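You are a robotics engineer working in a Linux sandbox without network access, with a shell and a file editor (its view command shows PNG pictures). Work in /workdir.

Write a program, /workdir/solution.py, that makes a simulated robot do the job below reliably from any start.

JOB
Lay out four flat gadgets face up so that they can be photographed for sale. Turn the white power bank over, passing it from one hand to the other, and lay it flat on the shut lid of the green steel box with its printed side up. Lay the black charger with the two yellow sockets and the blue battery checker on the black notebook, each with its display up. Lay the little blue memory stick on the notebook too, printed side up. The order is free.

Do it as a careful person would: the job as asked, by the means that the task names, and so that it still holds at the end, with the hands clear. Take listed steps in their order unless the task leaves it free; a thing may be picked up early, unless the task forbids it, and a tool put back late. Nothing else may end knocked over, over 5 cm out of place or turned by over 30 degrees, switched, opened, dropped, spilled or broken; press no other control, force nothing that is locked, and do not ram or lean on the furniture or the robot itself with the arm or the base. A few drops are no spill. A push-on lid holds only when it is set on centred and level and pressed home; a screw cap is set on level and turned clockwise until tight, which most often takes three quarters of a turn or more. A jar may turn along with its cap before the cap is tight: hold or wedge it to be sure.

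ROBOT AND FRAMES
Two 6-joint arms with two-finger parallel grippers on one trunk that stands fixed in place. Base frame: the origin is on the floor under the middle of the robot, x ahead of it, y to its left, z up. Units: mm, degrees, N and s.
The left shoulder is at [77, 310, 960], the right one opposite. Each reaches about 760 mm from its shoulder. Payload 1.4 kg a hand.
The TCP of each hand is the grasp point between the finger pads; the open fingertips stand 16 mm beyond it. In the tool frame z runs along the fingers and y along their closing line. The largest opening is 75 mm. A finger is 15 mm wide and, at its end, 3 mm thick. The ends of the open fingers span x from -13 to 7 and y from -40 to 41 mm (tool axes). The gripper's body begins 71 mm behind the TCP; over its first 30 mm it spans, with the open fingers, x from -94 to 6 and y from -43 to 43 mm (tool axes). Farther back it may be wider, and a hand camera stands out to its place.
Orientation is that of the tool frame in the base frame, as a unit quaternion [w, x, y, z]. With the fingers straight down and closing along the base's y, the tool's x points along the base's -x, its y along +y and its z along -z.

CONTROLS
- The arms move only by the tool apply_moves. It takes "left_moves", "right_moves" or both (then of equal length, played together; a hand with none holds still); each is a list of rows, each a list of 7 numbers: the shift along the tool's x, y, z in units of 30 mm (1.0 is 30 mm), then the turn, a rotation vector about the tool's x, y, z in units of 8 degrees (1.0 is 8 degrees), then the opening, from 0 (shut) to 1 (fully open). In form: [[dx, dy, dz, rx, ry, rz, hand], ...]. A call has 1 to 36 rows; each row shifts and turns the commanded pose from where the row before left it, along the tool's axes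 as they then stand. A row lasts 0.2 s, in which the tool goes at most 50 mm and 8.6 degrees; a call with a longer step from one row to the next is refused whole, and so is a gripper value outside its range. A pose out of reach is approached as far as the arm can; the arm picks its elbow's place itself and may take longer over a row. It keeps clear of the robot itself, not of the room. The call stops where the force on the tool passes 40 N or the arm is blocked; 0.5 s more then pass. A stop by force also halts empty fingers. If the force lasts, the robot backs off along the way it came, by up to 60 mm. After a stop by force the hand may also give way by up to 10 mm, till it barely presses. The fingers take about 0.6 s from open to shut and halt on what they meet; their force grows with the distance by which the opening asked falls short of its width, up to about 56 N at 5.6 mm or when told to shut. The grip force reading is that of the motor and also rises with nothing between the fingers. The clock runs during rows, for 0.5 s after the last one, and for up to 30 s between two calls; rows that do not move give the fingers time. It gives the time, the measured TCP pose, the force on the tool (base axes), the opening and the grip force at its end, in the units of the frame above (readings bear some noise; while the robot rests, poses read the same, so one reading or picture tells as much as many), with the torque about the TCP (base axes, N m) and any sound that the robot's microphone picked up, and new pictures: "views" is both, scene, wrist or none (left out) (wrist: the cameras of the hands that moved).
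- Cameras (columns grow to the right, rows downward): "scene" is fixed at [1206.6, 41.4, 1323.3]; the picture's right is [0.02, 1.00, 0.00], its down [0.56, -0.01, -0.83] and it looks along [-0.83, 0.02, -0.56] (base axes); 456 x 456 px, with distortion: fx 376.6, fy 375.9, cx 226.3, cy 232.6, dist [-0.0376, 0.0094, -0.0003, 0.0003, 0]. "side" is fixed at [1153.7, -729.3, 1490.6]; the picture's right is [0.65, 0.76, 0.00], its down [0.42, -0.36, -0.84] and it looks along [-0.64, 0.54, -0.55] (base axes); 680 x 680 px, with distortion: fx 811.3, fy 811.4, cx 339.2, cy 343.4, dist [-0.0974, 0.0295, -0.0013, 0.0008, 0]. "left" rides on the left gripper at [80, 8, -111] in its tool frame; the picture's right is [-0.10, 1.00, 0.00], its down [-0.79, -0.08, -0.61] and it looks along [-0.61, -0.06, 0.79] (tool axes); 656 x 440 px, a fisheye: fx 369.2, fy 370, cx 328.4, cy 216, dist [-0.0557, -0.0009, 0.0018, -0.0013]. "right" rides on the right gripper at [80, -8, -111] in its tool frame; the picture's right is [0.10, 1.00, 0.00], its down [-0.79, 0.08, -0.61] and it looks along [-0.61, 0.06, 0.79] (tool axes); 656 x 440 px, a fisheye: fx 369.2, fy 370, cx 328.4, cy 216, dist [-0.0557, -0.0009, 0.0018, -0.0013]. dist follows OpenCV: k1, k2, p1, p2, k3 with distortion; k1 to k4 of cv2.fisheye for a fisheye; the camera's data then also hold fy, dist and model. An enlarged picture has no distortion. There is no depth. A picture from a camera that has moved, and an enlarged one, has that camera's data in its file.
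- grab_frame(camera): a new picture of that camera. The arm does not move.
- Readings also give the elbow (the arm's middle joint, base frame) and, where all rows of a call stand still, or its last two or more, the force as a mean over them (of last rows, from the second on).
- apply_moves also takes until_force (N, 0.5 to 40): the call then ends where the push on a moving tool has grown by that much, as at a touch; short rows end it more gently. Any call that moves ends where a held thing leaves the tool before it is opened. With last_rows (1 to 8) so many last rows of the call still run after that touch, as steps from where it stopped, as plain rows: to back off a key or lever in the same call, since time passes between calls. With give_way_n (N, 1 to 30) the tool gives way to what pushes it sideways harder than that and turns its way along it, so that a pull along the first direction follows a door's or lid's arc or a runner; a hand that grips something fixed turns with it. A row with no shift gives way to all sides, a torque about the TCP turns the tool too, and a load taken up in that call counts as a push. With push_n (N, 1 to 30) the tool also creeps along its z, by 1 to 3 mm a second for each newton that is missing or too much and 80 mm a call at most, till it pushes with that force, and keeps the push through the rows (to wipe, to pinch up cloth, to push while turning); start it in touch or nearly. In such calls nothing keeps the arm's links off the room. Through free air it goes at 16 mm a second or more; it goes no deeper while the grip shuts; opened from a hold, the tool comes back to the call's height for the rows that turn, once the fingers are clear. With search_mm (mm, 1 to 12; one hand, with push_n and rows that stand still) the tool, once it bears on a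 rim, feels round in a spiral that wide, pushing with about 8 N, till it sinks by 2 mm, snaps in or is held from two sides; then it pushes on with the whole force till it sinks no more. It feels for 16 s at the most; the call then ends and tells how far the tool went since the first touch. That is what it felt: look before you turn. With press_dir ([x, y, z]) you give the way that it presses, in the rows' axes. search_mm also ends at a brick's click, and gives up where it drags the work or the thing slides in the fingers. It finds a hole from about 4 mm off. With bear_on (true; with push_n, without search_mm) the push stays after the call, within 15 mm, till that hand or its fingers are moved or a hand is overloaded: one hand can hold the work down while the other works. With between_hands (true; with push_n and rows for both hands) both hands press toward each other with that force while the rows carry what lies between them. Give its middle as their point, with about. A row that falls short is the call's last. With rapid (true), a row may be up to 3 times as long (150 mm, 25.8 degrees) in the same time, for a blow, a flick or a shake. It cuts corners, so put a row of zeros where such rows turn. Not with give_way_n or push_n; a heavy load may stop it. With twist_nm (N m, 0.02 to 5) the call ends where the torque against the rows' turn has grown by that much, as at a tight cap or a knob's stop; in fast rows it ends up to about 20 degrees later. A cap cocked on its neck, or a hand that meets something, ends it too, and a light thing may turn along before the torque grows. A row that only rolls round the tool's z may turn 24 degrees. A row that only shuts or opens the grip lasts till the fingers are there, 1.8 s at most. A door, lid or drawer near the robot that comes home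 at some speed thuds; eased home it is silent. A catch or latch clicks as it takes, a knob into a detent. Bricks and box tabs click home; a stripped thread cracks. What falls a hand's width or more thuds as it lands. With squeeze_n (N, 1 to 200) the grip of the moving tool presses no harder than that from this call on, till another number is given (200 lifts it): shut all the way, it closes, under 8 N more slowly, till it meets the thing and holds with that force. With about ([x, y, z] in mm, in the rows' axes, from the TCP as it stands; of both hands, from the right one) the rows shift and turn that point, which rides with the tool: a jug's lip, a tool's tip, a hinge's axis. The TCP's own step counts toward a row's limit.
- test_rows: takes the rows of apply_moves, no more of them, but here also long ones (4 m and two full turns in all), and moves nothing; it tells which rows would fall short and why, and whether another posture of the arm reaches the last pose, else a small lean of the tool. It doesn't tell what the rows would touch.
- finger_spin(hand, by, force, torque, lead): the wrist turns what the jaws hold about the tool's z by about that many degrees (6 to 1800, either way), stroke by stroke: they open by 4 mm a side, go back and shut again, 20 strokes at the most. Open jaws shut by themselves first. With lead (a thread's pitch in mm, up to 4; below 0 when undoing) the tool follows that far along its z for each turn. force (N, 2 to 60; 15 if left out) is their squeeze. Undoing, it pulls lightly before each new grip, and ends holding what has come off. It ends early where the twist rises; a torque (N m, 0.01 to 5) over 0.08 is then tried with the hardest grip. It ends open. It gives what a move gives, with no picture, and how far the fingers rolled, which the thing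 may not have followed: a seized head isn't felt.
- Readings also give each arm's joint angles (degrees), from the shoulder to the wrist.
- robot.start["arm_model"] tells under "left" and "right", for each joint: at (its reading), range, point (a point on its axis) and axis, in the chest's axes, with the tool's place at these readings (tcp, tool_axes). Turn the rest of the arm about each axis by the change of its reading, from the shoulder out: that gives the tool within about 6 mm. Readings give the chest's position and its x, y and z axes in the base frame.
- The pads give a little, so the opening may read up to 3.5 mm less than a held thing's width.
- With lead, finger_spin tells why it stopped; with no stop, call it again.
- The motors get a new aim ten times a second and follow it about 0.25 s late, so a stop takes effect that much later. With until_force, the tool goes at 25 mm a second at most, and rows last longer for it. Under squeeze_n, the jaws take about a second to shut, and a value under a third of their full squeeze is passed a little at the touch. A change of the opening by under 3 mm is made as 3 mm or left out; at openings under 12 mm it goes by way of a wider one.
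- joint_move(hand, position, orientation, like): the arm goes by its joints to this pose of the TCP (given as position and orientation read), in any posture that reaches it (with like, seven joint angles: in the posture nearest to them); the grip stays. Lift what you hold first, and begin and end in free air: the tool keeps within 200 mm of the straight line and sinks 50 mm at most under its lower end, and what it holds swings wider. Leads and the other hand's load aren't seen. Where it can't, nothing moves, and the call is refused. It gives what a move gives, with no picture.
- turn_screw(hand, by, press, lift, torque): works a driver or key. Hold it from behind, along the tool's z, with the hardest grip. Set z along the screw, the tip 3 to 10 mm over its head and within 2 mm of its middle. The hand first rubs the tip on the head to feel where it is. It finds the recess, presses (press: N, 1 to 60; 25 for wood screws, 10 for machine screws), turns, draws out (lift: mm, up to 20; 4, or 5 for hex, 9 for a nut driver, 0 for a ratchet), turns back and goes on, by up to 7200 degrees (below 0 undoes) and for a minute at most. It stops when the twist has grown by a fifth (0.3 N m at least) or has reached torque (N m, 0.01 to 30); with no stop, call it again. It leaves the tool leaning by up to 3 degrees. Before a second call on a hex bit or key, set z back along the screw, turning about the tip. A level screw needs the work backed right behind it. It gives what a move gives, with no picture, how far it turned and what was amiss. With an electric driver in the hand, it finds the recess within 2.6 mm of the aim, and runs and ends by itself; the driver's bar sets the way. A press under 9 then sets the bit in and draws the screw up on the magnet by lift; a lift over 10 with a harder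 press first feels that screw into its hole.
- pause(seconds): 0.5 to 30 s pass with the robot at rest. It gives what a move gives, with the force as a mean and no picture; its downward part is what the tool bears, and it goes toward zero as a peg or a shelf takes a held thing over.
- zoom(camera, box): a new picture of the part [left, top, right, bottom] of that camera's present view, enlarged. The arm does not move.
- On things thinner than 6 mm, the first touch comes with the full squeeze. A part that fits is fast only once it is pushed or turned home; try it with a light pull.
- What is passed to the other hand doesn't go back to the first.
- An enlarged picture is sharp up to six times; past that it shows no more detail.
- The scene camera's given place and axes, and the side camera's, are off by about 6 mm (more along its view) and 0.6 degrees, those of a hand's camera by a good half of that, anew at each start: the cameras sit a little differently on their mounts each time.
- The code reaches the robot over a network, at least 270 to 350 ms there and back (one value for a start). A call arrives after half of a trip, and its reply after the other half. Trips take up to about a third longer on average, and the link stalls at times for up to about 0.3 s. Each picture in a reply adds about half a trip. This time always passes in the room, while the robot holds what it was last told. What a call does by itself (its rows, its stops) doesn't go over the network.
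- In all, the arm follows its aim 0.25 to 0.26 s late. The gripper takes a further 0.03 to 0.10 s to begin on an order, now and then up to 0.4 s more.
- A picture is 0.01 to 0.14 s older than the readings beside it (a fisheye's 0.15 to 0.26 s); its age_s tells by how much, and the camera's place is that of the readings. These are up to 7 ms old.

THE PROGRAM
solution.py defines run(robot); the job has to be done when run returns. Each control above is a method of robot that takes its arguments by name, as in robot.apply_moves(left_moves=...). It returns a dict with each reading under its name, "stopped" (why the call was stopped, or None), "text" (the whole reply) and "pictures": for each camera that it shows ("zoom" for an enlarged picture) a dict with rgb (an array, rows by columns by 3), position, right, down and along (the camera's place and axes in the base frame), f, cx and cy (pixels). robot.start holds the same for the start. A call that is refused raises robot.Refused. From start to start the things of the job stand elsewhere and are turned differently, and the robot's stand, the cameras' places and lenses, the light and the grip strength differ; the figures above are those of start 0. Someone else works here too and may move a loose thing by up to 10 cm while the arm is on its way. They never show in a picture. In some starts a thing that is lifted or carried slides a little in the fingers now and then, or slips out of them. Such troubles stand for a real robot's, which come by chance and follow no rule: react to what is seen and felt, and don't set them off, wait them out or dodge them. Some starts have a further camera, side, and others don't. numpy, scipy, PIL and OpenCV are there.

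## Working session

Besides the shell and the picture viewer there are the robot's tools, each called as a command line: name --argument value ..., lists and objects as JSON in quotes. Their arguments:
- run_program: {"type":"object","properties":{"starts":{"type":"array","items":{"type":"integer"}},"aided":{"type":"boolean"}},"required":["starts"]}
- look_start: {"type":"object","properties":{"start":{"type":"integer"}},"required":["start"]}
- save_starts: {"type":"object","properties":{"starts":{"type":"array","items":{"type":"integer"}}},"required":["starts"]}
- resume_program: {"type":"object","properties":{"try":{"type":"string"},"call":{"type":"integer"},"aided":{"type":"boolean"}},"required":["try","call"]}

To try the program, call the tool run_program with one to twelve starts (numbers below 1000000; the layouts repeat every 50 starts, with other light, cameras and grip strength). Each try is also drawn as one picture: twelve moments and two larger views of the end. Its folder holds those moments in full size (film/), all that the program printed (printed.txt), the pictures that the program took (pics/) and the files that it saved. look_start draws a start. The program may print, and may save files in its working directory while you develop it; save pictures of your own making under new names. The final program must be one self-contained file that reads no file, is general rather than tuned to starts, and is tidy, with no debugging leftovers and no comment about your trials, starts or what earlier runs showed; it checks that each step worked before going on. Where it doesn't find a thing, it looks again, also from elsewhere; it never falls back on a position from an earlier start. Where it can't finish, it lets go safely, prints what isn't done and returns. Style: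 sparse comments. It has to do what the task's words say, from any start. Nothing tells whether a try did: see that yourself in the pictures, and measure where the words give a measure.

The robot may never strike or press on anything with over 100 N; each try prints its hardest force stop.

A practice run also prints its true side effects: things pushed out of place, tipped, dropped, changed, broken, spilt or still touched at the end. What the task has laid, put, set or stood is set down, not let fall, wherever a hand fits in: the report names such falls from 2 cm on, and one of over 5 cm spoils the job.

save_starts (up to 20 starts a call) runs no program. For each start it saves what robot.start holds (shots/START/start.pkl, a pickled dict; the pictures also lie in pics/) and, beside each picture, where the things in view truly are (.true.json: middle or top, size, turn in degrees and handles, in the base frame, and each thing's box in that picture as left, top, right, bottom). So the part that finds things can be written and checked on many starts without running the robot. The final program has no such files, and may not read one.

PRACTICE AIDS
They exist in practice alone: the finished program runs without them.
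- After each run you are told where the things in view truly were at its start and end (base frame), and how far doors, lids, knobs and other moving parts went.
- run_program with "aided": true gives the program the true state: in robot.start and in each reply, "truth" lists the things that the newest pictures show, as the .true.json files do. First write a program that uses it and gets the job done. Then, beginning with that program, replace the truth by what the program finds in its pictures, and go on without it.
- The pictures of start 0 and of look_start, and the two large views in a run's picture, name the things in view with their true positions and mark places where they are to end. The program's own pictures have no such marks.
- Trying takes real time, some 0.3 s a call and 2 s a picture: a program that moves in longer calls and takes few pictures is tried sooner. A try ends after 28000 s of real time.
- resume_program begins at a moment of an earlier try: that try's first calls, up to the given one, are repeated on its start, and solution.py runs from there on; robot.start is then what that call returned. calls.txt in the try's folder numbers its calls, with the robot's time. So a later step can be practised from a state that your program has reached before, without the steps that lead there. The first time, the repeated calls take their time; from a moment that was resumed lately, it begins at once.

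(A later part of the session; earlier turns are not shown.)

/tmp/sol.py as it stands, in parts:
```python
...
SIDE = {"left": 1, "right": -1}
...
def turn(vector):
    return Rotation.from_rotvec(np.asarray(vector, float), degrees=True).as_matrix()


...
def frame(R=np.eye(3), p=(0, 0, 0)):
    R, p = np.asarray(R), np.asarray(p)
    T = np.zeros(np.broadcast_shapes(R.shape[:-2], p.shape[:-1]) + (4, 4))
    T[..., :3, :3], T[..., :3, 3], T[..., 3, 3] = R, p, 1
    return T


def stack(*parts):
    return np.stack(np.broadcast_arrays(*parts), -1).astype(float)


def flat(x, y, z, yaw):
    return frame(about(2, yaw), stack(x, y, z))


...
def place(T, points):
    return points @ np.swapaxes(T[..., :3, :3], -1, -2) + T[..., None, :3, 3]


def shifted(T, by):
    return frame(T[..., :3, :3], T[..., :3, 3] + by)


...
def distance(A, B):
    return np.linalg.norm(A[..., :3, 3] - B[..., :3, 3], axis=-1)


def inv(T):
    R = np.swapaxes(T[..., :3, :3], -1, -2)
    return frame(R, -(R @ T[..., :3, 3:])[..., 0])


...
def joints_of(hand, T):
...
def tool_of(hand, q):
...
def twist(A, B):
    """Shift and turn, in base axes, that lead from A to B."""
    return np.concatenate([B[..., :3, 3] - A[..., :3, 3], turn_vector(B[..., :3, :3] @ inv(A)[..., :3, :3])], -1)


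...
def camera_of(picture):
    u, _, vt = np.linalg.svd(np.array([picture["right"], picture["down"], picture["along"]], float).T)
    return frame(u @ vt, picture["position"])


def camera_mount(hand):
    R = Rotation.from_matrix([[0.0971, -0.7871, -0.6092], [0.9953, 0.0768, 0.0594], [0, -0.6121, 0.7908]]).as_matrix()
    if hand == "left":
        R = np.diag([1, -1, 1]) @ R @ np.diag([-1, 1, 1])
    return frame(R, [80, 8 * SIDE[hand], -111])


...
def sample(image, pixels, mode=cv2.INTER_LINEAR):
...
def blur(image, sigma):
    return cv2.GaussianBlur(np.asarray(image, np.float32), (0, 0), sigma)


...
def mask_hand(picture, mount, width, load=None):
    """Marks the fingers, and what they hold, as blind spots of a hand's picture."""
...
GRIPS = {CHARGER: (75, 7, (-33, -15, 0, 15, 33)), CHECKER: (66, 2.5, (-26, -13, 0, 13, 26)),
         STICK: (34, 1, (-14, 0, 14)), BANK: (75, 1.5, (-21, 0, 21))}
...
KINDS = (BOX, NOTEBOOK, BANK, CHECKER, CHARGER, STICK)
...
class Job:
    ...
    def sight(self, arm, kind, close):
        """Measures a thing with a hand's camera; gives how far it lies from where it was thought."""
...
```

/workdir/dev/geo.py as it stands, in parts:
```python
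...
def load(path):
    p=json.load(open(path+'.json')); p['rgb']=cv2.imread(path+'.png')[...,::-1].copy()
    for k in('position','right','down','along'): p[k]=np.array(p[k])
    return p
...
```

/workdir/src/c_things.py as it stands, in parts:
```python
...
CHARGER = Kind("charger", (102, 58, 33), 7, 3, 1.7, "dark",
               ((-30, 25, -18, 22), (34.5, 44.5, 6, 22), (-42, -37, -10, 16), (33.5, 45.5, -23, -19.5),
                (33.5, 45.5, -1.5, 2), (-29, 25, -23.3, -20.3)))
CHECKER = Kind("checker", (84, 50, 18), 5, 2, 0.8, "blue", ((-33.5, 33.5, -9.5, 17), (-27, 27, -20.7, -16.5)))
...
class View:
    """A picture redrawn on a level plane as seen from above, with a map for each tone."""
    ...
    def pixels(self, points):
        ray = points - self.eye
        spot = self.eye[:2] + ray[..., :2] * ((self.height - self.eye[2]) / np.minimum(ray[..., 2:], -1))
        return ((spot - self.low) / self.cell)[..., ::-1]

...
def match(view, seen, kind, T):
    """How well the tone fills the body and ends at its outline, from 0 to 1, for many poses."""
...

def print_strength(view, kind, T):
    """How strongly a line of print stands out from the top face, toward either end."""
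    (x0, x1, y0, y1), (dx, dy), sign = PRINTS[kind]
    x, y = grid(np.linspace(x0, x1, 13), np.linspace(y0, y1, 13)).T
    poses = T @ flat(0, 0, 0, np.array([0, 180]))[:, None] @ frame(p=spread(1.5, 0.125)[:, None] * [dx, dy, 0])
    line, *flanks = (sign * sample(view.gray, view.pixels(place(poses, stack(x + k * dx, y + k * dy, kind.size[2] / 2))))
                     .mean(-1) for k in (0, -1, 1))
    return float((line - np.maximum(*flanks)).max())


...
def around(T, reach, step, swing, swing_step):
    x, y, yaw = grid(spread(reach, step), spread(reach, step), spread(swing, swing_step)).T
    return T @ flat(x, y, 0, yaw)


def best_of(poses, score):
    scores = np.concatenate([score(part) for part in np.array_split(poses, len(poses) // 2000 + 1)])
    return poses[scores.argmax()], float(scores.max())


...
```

```bash
cd /workdir && cat > dev/lg.sh <<'E'
#!/bin/bash
# brief log
grep -vE "line\(|trim\(|park\(|<- None at|travel\(|look .*dlevel|approach\(|let_go|touch_down|descend|  <- |sight\(|survey\(|carry\(|pick\(|sight_load\(|set_width|sight_held|print |_step\(" /workdir/runs/$1/log.txt | grep -vE "!! (approach|pick|carry|gadget_step|bank_step|lay|slide)" | sed -E 's/^ *([0-9]+) +[0-9.]+ +/\1 /' | cut -c1-${2:-170}
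E
dev/lg.sh 012_start58 | head -60
```

```text
14 plan_gadget((left, right), (charger, checker, memory stick)) -> Carry(checker,right,cost 9.7,to [601.0 -100.4 742.0 y16.1],grasp <6.7 0.0 10.0 az-0.0 t-27.0 r0.0>,note
16 settle checker [331.1 -34.6 729.0 y8.0] -> ([339.9 -29.0 729.0 y8.0], 1.14)
18 settle checker [331.1 -34.6 729.0 y8.0] -> ([332.1 -34.9 729.0 y8.0], 1.15)
21 lay(right, [601.0 -100.4 742.0 y16.1], notebook)
23 look right NO LEVEL
24 settle checker [599.6 -100.4 765.3 y16.3] -> ([607.7 -86.3 765.0 y12.4], 0.47)
24 settle notebook [664.5 -125.8 726.5 y16.1] -> ([664.2 -126.0 726.5 y16.3], 0.93)
43 plan_gadget((left, right), (charger, memory stick)) -> Carry(memory stick,right,cost 5.7,to [620.3 -188.7 737.5 y16.2],grasp <-8.0 0.0 13.0 az-0.0 t-27.0 r0.0>,noteboo
45 settle memory stick [415.9 -419.3 724.5 y-8.6] -> ([420.7 -416.5 724.5 y-9.3], 0.96)
47 settle memory stick [415.9 -419.3 724.5 y-9.3] -> ([416.1 -418.2 724.5 y-9.1], 0.95)
51 lay(right, [620.3 -188.7 737.5 y16.2], notebook)
54 settle memory stick [621.3 -186.8 769.4 y16.0] -> ([617.9 -189.8 769.4 y-161.7], 0.61)
54 settle notebook [664.6 -125.8 726.5 y16.2] -> ([666.2 -125.1 726.5 y16.2], 0.91)
71 plan_gadget((left, right), (charger)) -> Carry(charger,right,cost 5.9,to [709.9 -131.4 749.5 y16.3],grasp <-19.4 0.0 5.3 az-0.0 t-45.0 r0.0>,notebook) 
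73 settle charger [336.8 -327.0 736.5 y-91.0] -> ([337.5 -327.0 736.5 y-90.0], 0.46)
75 settle charger [336.8 -327.0 736.5 y-90.0] -> ([334.5 -329.7 736.5 y-90.0], 0.25)
75 !! sight: Setback the charger isn't where it was
75 recover()
88 plan_gadget((left, right), (charger)) -> Carry(charger,right,cost 9.0,to [699.8 -96.8 749.5 y16.2],grasp <-37.3 0.0 6.0 az-0.0 t-40.0 r0.0>,notebook) 
90 settle charger [336.8 -327.0 736.5 y-91.0] -> ([337.0 -327.3 736.5 y-90.0], 0.37)
90 !! sight: Setback the charger isn't where it was
90 recover()
103 plan_gadget((left, right), (charger)) -> Carry(charger,right,cost 10.5,to [360.0 -315.0 736.5 y-120.0],grasp <3.0 -0.0 6.5 az180.0 t-0.0 r0.0>,None) 
105 settle charger [336.8 -327.0 736.5 y-91.0] -> ([336.2 -329.0 736.5 y-90.0], 1.18)
107 settle charger [336.8 -327.0 736.5 y-90.0] -> ([336.0 -327.0 736.5 y-90.0], 1.18)
110 lay(right, [360.0 -315.0 736.5 y-120.0], None)
113 settle charger [358.8 -314.1 763.9 y-119.6] -> ([351.9 -297.8 764.1 y-118.2], 0.44)
128 settle charger [360.0 -315.0 736.5 y-120.0] -> ([359.1 -325.5 736.5 y-122.6], 0.31)
130 plan_gadget((left, right), (charger)) -> Carry(charger,right,cost 5.4,to [709.9 -131.4 749.5 y-163.8],grasp <19.4 -0.0 5.3 az180.0 t-45.0 r0.0>,notebook) 
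132 settle charger [370.7 -333.3 736.5 y-120.6] -> ([366.2 -320.7 736.5 y-120.0], 0.29)
132 !! sight: Setback the charger isn't where it was
132 recover()
145 plan_gadget((left, right), (charger)) -> Carry(charger,right,cost 8.5,to [699.8 -96.8 749.5 y-163.8],grasp <37.3 -0.0 6.0 az180.0 t-40.0 r0.0>,notebook) 
147 settle charger [370.7 -333.3 736.5 y-120.6] -> ([366.8 -322.2 736.5 y-120.0], 0.31)
147 !! sight: Setback the charger isn't where it was
147 recover()
160 plan_gadget((left, right), (charger)) -> Carry(charger,right,cost 10.4,to [450.0 -285.0 736.5 y-100.0],grasp <-3.0 0.0 6.5 az-0.0 t-0.0 r0.0>,None) 
162 settle charger [370.7 -333.3 736.5 y-120.6] -> ([367.5 -319.1 736.5 y-120.2], 1.18)
164 settle charger [370.7 -333.3 736.5 y-120.2] -> ([370.1 -332.9 736.5 y-120.2], 1.18)
167 lay(right, [450.0 -285.0 736.5 y-100.0], None)
170 settle charger [447.8 -283.4 764.9 y-100.0] -> ([447.9 -285.9 764.9 y-101.0], 0.66)
185 plan_gadget((left, right), (charger)) -> Carry(charger,right,cost 5.5,to [709.9 -131.4 749.5 y-163.8],grasp <19.4 -0.0 5.3 az180.0 t-45.0 r0.0>,notebook) 
187 settle charger [448.7 -283.5 736.5 y-100.8] -> ([447.5 -286.0 736.5 y-99.8], 0.49)
189 settle charger [448.7 -283.5 736.5 y-99.8] -> ([449.3 -281.6 736.5 y-100.2], 0.25)
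189 !! sight: Setback the charger isn't where it was
189 recover()
202 plan_gadget((left, right), (charger)) -> Carry(charger,right,cost 8.6,to [699.8 -96.8 749.5 y-163.8],grasp <37.3 -0.0 6.0 az180.0 t-40.0 r0.0>,notebook) 
204 settle charger [448.7 -283.5 736.5 y-100.8] -> ([448.9 -282.8 736.5 y-99.4], 0.54)
206 settle charger [448.7 -283.5 736.5 y-99.4] -> ([449.3 -281.6 736.5 y-99.0], 0.29)
206 !! sight: Setback the charger isn't where it was
206 recover()
219 plan_slide((right), power bank) -> (right, <435.0 41.2 752.0 az-60.0 t-0.0 r0.0>, [-20. -20.   0.]) 
219 slide(power bank, right, <435.0 41.2 752.0 az-60.0 t-0.0 r0.0>, [-20. -20.   0.])
221 settle power bank [435.0 41.2 728.0 y-2.8] -> ([434.2 43.7 728.0 y-2.8], 0.99)
223 settle power bank [435.0 41.2 728.0 y-2.8] -> ([435.4 41.2 728.0 y-2.9], 0.89)
242 settle power bank [417.1 25.4 728.0 y-3.2] -> ([416.7 25.8 728.0 y-3.2], 0.93)
245 settle power bank [417.1 25.4 728.0 y-3.2] -> ([418.3 24.6 728.0 y-3.3], 0.80)
250 settle power bank [417.1 25.4 728.0 y-3.3] -> ([424.3 25.5 728.0 y-3.3], 0.84)
254 pass_over(power bank)
254 plan_pass(power bank, right, <-26.2 0.0 9.2 az-0.0 t-27.0 r0.0>, left, ([ 13.3  -0.  -10.1] [ 39.    0.  175.7])) -> ([ 400. -100.  910.] [ 89.4  11.8 -11.8]) 
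```

```bash
cd /workdir && cat runs/012_start58/calls.txt | sed -n '22,25p;72,76p;112,114p' | cut -c1-150; ls runs/012_start58/pics/*.png | wc -l; python3 - <<'E'
import cv2,glob,numpy as np
r='runs/012_start58/pics/'
fs=sorted(glob.glob(r+'*.png')); print([f[len(r):-4] for f in fs if 'zoom' not in f][:30])
E
```

```text
22 37.9 s apply_moves
23 38.2 s grab_frame
24 38.8 s zoom
25 40.8 s apply_moves
72 106.7 s apply_moves
73 107.0 s grab_frame
74 110.1 s apply_moves
75 110.4 s grab_frame
76 112.8 s apply_moves
112 161.4 s grab_frame
113 162.1 s zoom
114 164.4 s apply_moves
189
['000_left', '000_right', '000_scene', '000_side', '002_right', '004_left', '019_right', '021_right', '028_right', '039_right', '040_left', '054_right', '057_right', '065_right', '074_right', '075_left', '089_right', '091_right', '109_right', '126_right', '128_right', '134_right', '157_right', '173_right', '190_right', '192_right', '198_right', '217_right', '219_right', '236_right']
```

```bash
cd /workdir && ls runs/012_start58/pics/*.png | sed 's/.*\///' | tr '\n' ' ' | cut -c1-1500; python3 - <<'E'
import cv2,glob,numpy as np
r='runs/012_start58/pics/'
def g(n):
    im=cv2.imread(glob.glob(r+'%03d_*.png'%n)[0]); return cv2.resize(im,(int(im.shape[1]*440/im.shape[0]),440))
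a=np.hstack([g(89),g(91)]); b=np.hstack([g(29),g(66),g(135)])
w=max(a.shape[1],b.shape[1]); pad=lambda x:np.pad(x,((0,0),(0,w-x.shape[1]),(0,0)))
cv2.imwrite('v/a.png',np.vstack([pad(a),pad(b)]))
E
```

```text
000_left.png 000_right.png 000_scene.png 000_side.png 002_right.png 004_left.png 006_zoom.png 007_zoom.png 008_zoom.png 009_zoom.png 010_zoom.png 011_zoom.png 012_zoom.png 013_zoom.png 014_zoom.png 016_zoom.png 019_right.png 021_right.png 028_right.png 029_zoom.png 039_right.png 040_left.png 042_zoom.png 043_zoom.png 044_zoom.png 045_zoom.png 046_zoom.png 047_zoom.png 048_zoom.png 049_zoom.png 050_zoom.png 052_zoom.png 054_right.png 057_right.png 065_right.png 066_zoom.png 074_right.png 075_left.png 076_zoom.png 077_zoom.png 078_zoom.png 079_zoom.png 080_zoom.png 081_zoom.png 083_zoom.png 084_zoom.png 085_zoom.png 086_zoom.png 089_right.png 091_right.png 097_zoom.png 098_zoom.png 099_zoom.png 100_zoom.png 101_zoom.png 102_zoom.png 103_zoom.png 104_zoom.png 105_zoom.png 106_zoom.png 109_right.png 114_zoom.png 115_zoom.png 116_zoom.png 117_zoom.png 118_zoom.png 119_zoom.png 120_zoom.png 121_zoom.png 122_zoom.png 123_zoom.png 126_right.png 128_right.png 134_right.png 135_zoom.png 145_zoom.png 146_zoom.png 147_zoom.png 148_zoom.png 149_zoom.png 150_zoom.png 151_zoom.png 152_zoom.png 153_zoom.png 154_zoom.png 157_right.png 161_zoom.png 162_zoom.png 163_zoom.png 164_zoom.png 165_zoom.png 167_zoom.png 168_zoom.png 169_zoom.png 170_zoom.png 171_zoom.png 173_right.png 178_zoom.png 179_zoom.png 180_zoom.png 181_zoom.png 182_zoom.png 183_zoom.png 184_zoom.png 185_zoom.png 186_zoom.png 187_zoom.png 190_right.png 192_right.png 198_right.png 199_zoom.png 206_zoom.png 207_zoom.png 208_zoom.
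```

View /workdir/v/a.png

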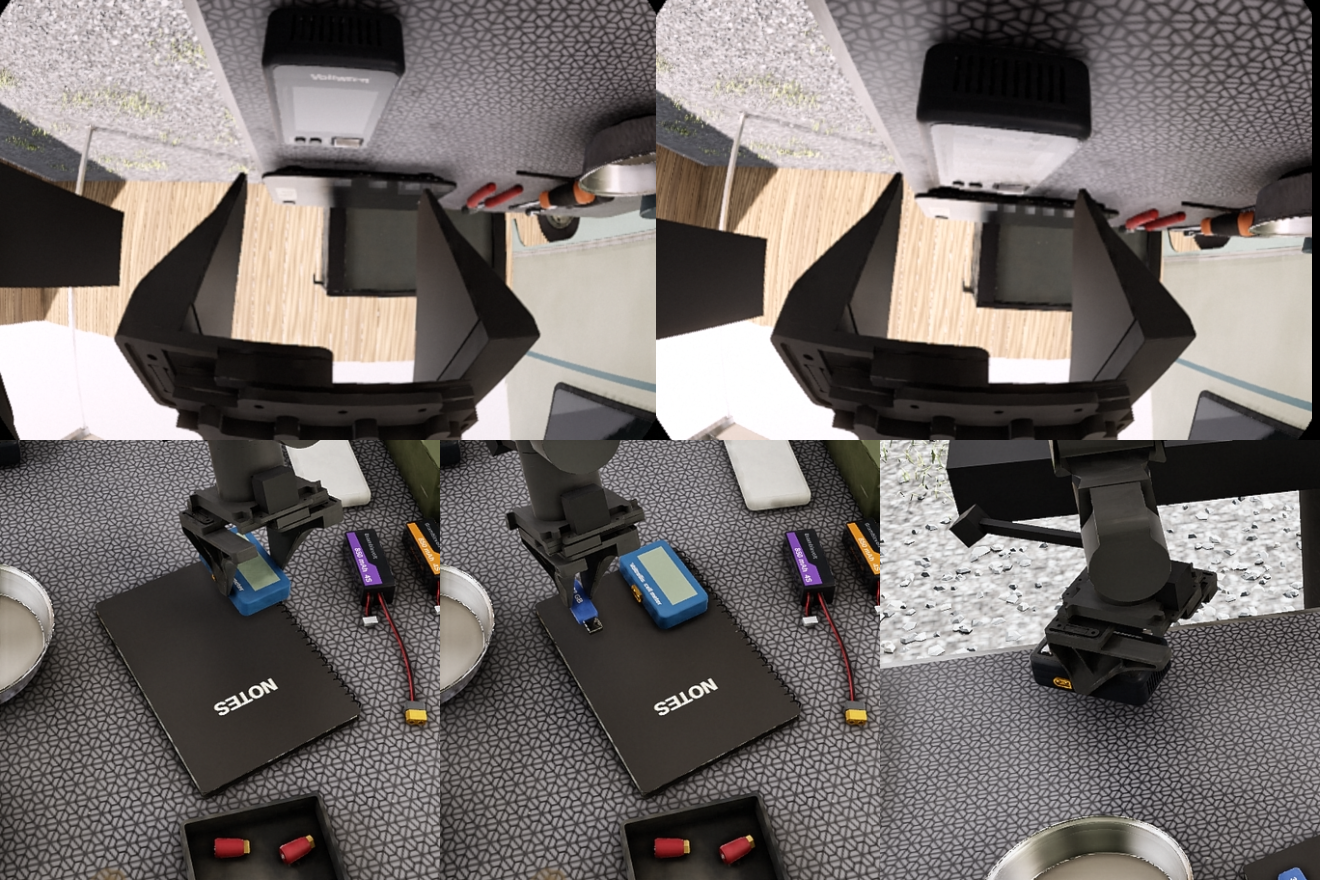

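```bash
cd /workdir/dev && cat > f1.py <<'E'
from lib import *
W={k.name:k.weight for k in KINDS}
def data(pat='/workdir/runs/01[2-9]*/looks.pkl'):
    out=[]
    for f in sorted(glob.glob(pat)):
        d=pickle.load(open(f,'rb'))
        for h in SIDE:
            L=[l for l in d['looks'] if l['hand']==h]
            if len(L)<6: continue
            mount=d['arms'][h][0]
            q=np.array([l['q'] for l in L]); T=np.array([l['camera']@inv(mount) for l in L])
            def tq(l):
                if not l['load']: return np.zeros(6)
                z=(tool_of(h,l['q']+np.eye(7,6))@inv(l['load'][1]))[:,2,3]; return -W[l['load'][0]]*np.degrees(z[:6]-z[6])/1000
            # hand weight levers
            z=np.array([(tool_of(h,l['q']+np.eye(7,6))@frame(p=(-30,0,-100)))[:,2,3] for l in L]); g=-np.degrees(z[:,:6]-z[:,6:])/1000
            out.append(dict(name=f.split('/')[-2]+h[0],h=h,q=q,T=T,load=np.array([tq(l) for l in L]),g=g,drag=np.array([l['drag'] for l in L])))
    return out
D=data()
def fit(d,use):
    n=len(use)
    def model(p):
        dq=p[:6]+0*d['q']
        for u,v in zip(use,p[10:]):
            kind,j=u[0],int(u[1])
            dq[:,j]+=v*{'g':d['g'],'l':d['load'],'d':d['drag'],'q':np.radians(d['q']-d['q'].mean(0))}[kind][:,j]
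        return shifted(tool_of(d['h'],d['q']+dq)@frame(turn(p[6:9])),[0,0,p[9]])
    def res(p): return np.r_[(twist(model(p),d['T'])[:,2:]*[1,6,6,6]).ravel(),p[:6]/3,p[6:9]/0.5,p[9]/2,p[10:]/5]
    r=least_squares(res,np.zeros(10+n),loss='soft_l1',f_scale=2)
    return r.x,twist(model(r.x),d['T'])[:,2:]
if __name__=='__main__':
  for use in ([],['g1','g2'],['g1','g2','g3','g4'],['l1','l3'],['d0','d1','d2','d3','d4','d5'],['g1','g2','g3','l1','l3','d0','d1','d2','d3','d4','d5']):
    R=[fit(d,use) for d in D]; E=np.concatenate([e for _,e in R]); P=np.array([p for p,_ in R])
    print(use,'rms',np.sqrt((E**2).mean(0)),'\n  mean',P.mean(0),'\n  sd  ',P.std(0))
E
python3 f1.py
```

```text
[] rms [1.75 0.33 0.31 0.18] 
  mean [ 0.05  0.45  0.3  -1.37 -0.45  0.61  0.03 -0.17  0.02  2.61] 
  sd   [0.94 0.27 0.68 2.15 1.75 1.72 0.8  0.52 0.05 1.95]
['g1', 'g2'] rms [1.8  0.27 0.21 0.18] 
  mean [-0.03 -0.99  0.26 -0.71 -0.45  0.54  0.02 -0.15  0.02 -0.3   2.11  0.25] 
  sd   [0.92 0.28 0.47 2.08 1.65 1.63 0.48 0.58 0.04 0.48 0.42 1.73]
['g1', 'g2', 'g3', 'g4'] rms [1.76 0.26 0.2  0.18] 
  mean [-0.02 -0.85  0.35 -0.86 -0.44  0.55  0.02 -0.2   0.02  0.2   1.87  0.09  3.3   1.62] 
  sd   [0.91 0.19 0.36 2.04 1.64 1.59 0.48 0.57 0.04 0.5  0.23 1.37 2.76 2.59]
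['l1', 'l3'] rms [1.59 0.33 0.3  0.18] 
  mean [ 0.08  0.5   0.29 -1.42 -0.43  0.64  0.06 -0.18  0.02  2.72 -0.28  2.21] 
  sd   [0.94 0.27 0.69 2.12 1.74 1.71 0.77 0.51 0.05 2.03 0.15 1.9 ]
['d0', 'd1', 'd2', 'd3', 'd4', 'd5'] rms [1.67 0.29 0.25 0.14] 
  mean [-0.01  0.26  0.46 -1.43 -0.39  0.56  0.07 -0.12  0.02  2.38 -0.13  0.03 -0.13 -0.15 -0.05 -0.04] 
  sd   [0.93 0.79 1.05 2.22 1.56 1.68 0.53 0.5  0.05 1.99 0.06 0.4  0.07 0.41 0.03 0.07]
['g1', 'g2', 'g3', 'l1', 'l3', 'd0', 'd1', 'd2', 'd3', 'd4', 'd5'] rms [1.34 0.22 0.19 0.14] 
  mean [-0.02 -0.68  0.11 -0.87 -0.43  0.56  0.01 -0.17  0.02 -0.09  1.7   0.57  3.9  -0.35 -0.02 -0.14 -0.07 -0.08 -0.05 -0.07 -0.05] 
  sd   [0.97 0.45 0.42 1.94 1.64 1.67 0.41 0.53 0.05 0.56 1.08 1.47 3.3  0.3  1.39 0.06 0.24 0.11 0.15 0.05 0.08]
```

```bash
cd /workdir/dev && cat > f2.py <<'E'
from lib import *
W={k.name:k.weight for k in KINDS}
def data(pat='/workdir/runs/01[2-9]*/looks.pkl'):
    out=[]
    for f in sorted(glob.glob(pat)):
        d=pickle.load(open(f,'rb'))
        for h in SIDE:
            L=[]
            for q,T,w in d['arms'][h][2]:
                m=[l for l in d['looks'] if l['hand']==h and np.allclose(l['q'],q)]
                if m: L.append(dict(m[0],T=T,reg=w[0]>0 and not m[0]['load']))
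            if len(L)<5: continue
            q=np.array([l['q'] for l in L])
            z=np.array([(tool_of(h,l['q']+np.eye(7,6))@frame(p=(-30,0,-100)))[:,2,3] for l in L]); g=-np.degrees(z[:,:6]-z[:,6:])/1000
            out.append(dict(name=f.split('/')[-2]+h[0],h=h,q=q,T=np.array([l['T'] for l in L]),reg=np.array([l['reg'] for l in L]),g=g,drag=np.array([l['drag'] for l in L]),ld=np.array([bool(l['load']) for l in L]),n=[l['n'] for l in L]))
    return out
D=data()
def model(d,p):
    dq=p[:6]+d['g']*np.r_[0,p[12:16],0]+d['drag']*p[16]
    return shifted(tool_of(d['h'],d['q']+dq)@frame(turn(p[6:9]),p[17:20]),p[9:12])
def fit(d,mean,sd,upto=None,full=False):
    w=np.c_[d['reg']/1.5,d['reg']/1.5,np.ones(len(d['q'])),np.full((len(d['q']),3),5)]
    if upto is not None: w[upto:]=0
    def res(p): return np.r_[(twist(model(d,p),d['T'])*w).ravel(),(p-mean)/sd]
    r=least_squares(res,mean.copy(),loss='soft_l1',f_scale=2,x_scale=sd)
    return (r.x,np.diag(np.linalg.inv(r.jac.T@r.jac))) if full else r.x
def evaluate(mean,sd):
    E=[]
    for d in D:
        last=None
        for i in range(len(d['q'])):
            if d['reg'][i]:
                if last is not None and min(distance(d['T'][j],d['T'][i]) for j in range(i) if d['reg'][j])>90:
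                    E.append(twist(model(d,fit(d,mean,sd,i))[i],d['T'][i]))
                last=i
    E=np.array(E); return len(E),np.sqrt((E**2).mean(0)),np.percentile(np.hypot(E[:,0],E[:,1]),[50,90,100])
if __name__=='__main__':
    mean=np.zeros(20); sd=np.r_[[1.5]*6,[.4]*3,10,10,2,[1e-3]*8]
    print('old',evaluate(mean,sd))
    sd=np.r_[[1.5]*6,[.5]*3,8,8,2,[2]*4,0.1,[2]*3]
    for it in range(6):
        R=[fit(d,mean,sd,full=True) for d in D]; P=np.array([r[0] for r in R]); V=np.array([r[1] for r in R])
        mean=P.mean(0); mean[[0,4,5,6,8,9,10,18]]=0; sd=np.sqrt(((P-mean)**2).mean(0)+V.mean(0))
    print('mean',mean,'\nsd',sd); print('new',evaluate(mean,sd))
    for d,p in zip(D,P): print(d['name'],d['reg'].sum(),p[:6],p[9:12])
E
python3 f2.py
```

```text
old (15, array([3.41, 4.36, 3.03, 0.72, 0.63, 0.19]), array([3.47, 9.34, 9.87]))
mean [ 0.   -0.77  0.24 -0.93  0.    0.    0.   -0.22  0.    0.    0.   -0.23  1.77  0.74  3.74  0.22 -0.07 -0.44  0.   -0.56] 
sd [ 0.77  0.2   0.29  2.09  1.71  1.67  0.47  0.56  0.43 12.21  5.88  1.09  0.24  1.17  2.15  1.96  0.02  0.59  0.74  0.73]
new (15, array([2.38, 2.17, 2.08, 0.59, 0.56, 0.12]), array([2.93, 4.67, 4.88]))
012_start26l 2 [ 0.26 -0.83  0.2   1.55 -0.49  1.72] [0.78 0.08 0.02]
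012_start26r 10 [-1.01 -0.67  0.02 -2.21  2.34  1.3 ] [-11.91  -2.51  -0.45]
012_start51l 3 [ 1.48 -0.63  0.23 -1.72 -0.45  0.38] [-19.2    7.33  -0.4 ]
012_start51r 13 [ 0.1  -0.64  0.16 -1.53 -1.48 -0.25] [-16.02  12.29  -0.38]
012_start58r 18 [-0.38 -1.06  0.65 -3.74  0.34  0.34] [-6.4  -1.12  1.2 ]
012_start65r 14 [ 0.36 -0.79  0.27 -2.05 -2.45  2.18] [-7.77 -3.09 -0.49]
012_start73r 16 [ 0.64 -0.75  0.23  2.57 -2.6  -2.88] [16.75  1.61 -0.77]
012_start76l 2 [ 0.37 -0.88  0.25  1.39 -0.67  1.92] [ 4.27 -3.21 -0.4 ]
012_start76r 17 [-0.83 -0.7   0.18 -2.62  2.11  1.2 ] [-11.74  -7.08  -0.42]
```

```bash
cd /workdir && python3 - <<'E'
def sub(f,a,b,n=1):
    s=open(f).read(); assert s.count(a)>=1,(f,a); open(f,'w').write(s.replace(a,b) if n==0 else s.replace(a,b,n))
sub('src/c_things.py','def print_strength(','''def end_match(view, kind, T):
    """How sharply the end that faces the eye stands out, from 0 to 1, for many poses."""
    x, y, z = np.array(kind.size) / 2
    near = np.sign(place(inv(T), view.eye[None])[..., :1])
    rise, run = np.linspace(kind.bevel + 2 - z, z - kind.bevel - 2, 5), np.linspace(kind.corner - y, y - kind.corner, 6)
    back, foot = x - 0.8 * kind.corner, 0.4 * kind.bevel
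    rim = np.concatenate([stack(back, -y, rise), stack(back, y, rise), stack(x - foot, run, foot - z)])
    out = np.repeat([[0, -1, 0], [0, 1, 0], [0.5, 0, -0.8]], [5, 5, 6], 0)
    image, score = blur(view.edges[kind.tone], 0.8 / view.cell), 0
    for gap in (1, 2.5):
        inner, outer = (view.pixels(place(T, (rim + side * gap * out) * stack(near[..., 0], 1, 1))) for side in (-1, 1))
        contrast = (sample(image, inner) - sample(image, outer)) * sample(view.seen, inner) * sample(view.seen, outer)
        score = score + 0.65 * (contrast / (np.abs(contrast) + 0.3)).mean(-1)
    return score


def print_strength(''')
E
cd dev && cat > s1.py <<'E'
from lib import *
import re
def sights(run):
    d=pickle.load(open(run+'/looks.pkl','rb')); lines=open(run+'/log.txt').read().split('\n')
    pics=[(f[:-4],load(f[:-4])) for f in sorted(glob.glob(run+'/pics/*_left.png')+glob.glob(run+'/pics/*_right.png'))]
    for i,l in enumerate(lines):
        m=re.match(r' *(\d+) +\S+ +settle (charger|checker|power bank|memory stick) \[(\S+) (\S+) (\S+) y(\S+)\] -> \(\[(\S+) (\S+) (\S+) y(\S+)\], (\S+)\)',l)
        if m and 'look' in lines[i-1] and 'sight(' in lines[i-2]:
            L=[x for x in d['looks'] if x['n']==int(m[1])]
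            if not L: continue
            L=L[0]; k=[k for k in KINDS if k.name==m[2]][0]
            f,p=min([x for x in pics if L['hand'] in x[0][-6:]],key=lambda x:np.abs(joints_of(L['hand'],camera_of(x[1])@inv(camera_mount(L['hand'])))-L['q']).max())
            yield dict(n=L['n'],kind=k,pic=mask_hand(p,d['arms'][L['hand']][0],GRIPS[k][0]),camera=L['camera'],exp=flat(*map(float,m.groups()[2:6])),got=flat(*map(float,m.groups()[6:10])),fit=float(m[11]),close='True' in lines[i-2],tilt=np.degrees(np.arcsin((L['camera']@inv(camera_mount(L['hand'])))[2,0]*-1)))
if __name__=='__main__':
  for run in sorted(glob.glob('/workdir/runs/012*')):
    for s in sights(run):
        k=s['kind']
        if k not in (CHARGER,CHECKER) or s['tilt']<15: continue
        v=View(s['pic'],s['camera'],s['exp'][:2,3]-170,s['exp'][:2,3]+170,0.5)
        T,f=best_of(around(s['exp'],24,1.5,0,1),lambda P:end_match(v,k,P)); T,f=best_of(around(T,1.5,.5,0,1),lambda P:end_match(v,k,P))
        far=around(s['exp'],80,2,0,1); far=far[distance(far,T)>25]
        print(run[-2:],s['n'],k.name,'t%.0f'%s['tilt'],'C' if s['close'] else ' ','face %.2f end %.2f false %.2f'%(s['fit'],f,end_match(v,k,far).max()),(inv(s['got'])@T)[:2,3])
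E
python3 s1.py
```

```text
26 39 checker t45   face 1.12 end 0.85 false 0.63 [ 0.31 -0.25]
26 41 checker t45 C face 1.06 end 0.85 false 0.48 [ 0.99 -0.02]
26 65 charger t39   face 1.12 end 0.93 false 0.45 [-6.02  0.56]
26 67 charger t40 C face 1.03 end 0.95 false 0.32 [-7.02  0.45]
51 59 checker t32   face 1.14 end 0.89 false 0.54 [ 0.01 -0.32]
51 61 checker t34 C face 1.13 end 0.90 false 0.37 [ 0.28 -0.  ]
51 82 charger t46   face 0.61 end 0.98 false 0.33 [-5.46 -0.05]
51 84 charger t45 C face 0.38 end 1.01 false 0.39 [-7.52 -0.98]
51 97 charger t45   face 0.52 end 0.97 false 0.32 [-5.98 -0.29]
51 99 charger t45 C face 0.35 end 1.02 false 0.42 [-7.73 -0.53]
51 135 charger t45   face 1.08 end 0.93 false 0.45 [-5.77 -0.43]
51 137 charger t45 C face 0.92 end 0.97 false 0.31 [-7.06 -0.51]
58 16 checker t27   face 1.14 end 0.86 false 0.57 [ 0.01 -0.32]
58 18 checker t27 C face 1.15 end 0.83 false 0.48 [ 0.55 -0.56]
58 73 charger t43   face 0.46 end 0.87 false 0.28 [-1.5  -0.67]
58 75 charger t45 C face 0.25 end 1.02 false 0.28 [-7.2  2.3]
58 90 charger t40   face 0.37 end 0.98 false 0.30 [-5.82 -1.1 ]
58 132 charger t45   face 0.29 end 0.96 false 0.33 [8.06 0.7 ]
58 147 charger t40   face 0.31 end 0.94 false 0.32 [8.07 0.42]
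58 187 charger t45   face 0.49 end 0.65 false 0.26 [5.83 0.61]
58 189 charger t45 C face 0.25 end 1.02 false 0.39 [ 7.98 -0.21]
58 204 charger t40   face 0.54 end 0.98 false 0.27 [7.73 0.25]
58 206 charger t39 C face 0.29 end 1.00 false 0.29 [8.47 0.16]
65 74 charger t34   face 0.82 end 0.59 false 0.72 [-4.3  -0.51]
65 76 charger t34 C face 0.66 end 0.95 false 0.74 [-3.31 -0.21]
73 16 checker t44   face 0.84 end 0.96 false 0.26 [-0.78 -0.67]
73 18 checker t45 C face 0.42 end 0.97 false 0.25 [ 0.41 -0.21]
73 77 charger t33   face 1.05 end 0.54 false 0.62 [-3.46  0.22]
73 79 charger t34 C face 0.89 end 0.73 false 0.56 [-2.54 -0.01]
76 14 checker t40   face 1.14 end 0.86 false 0.43 [ 0.23 -0.48]
76 16 checker t40 C face 1.12 end 0.91 false 0.41 [0.7  0.02]
76 42 charger t44   face 1.03 end 0.96 false 0.29 [-5.76 -0.7 ]
76 45 charger t45 C face 1.02 end 0.98 false 0.31 [-6.27 -0.19]
76 81 charger t45   face 0.35 end 0.92 false 0.33 [13.04  9.66]
76 94 charger t45   face 0.36 end 0.93 false 0.35 [13.09 12.29]
76 132 charger t45   face 1.08 end 0.90 false 0.42 [-4.   -0.03]
76 134 charger t45 C face 1.04 end 0.98 false 0.34 [-7.51 -0.46]
```

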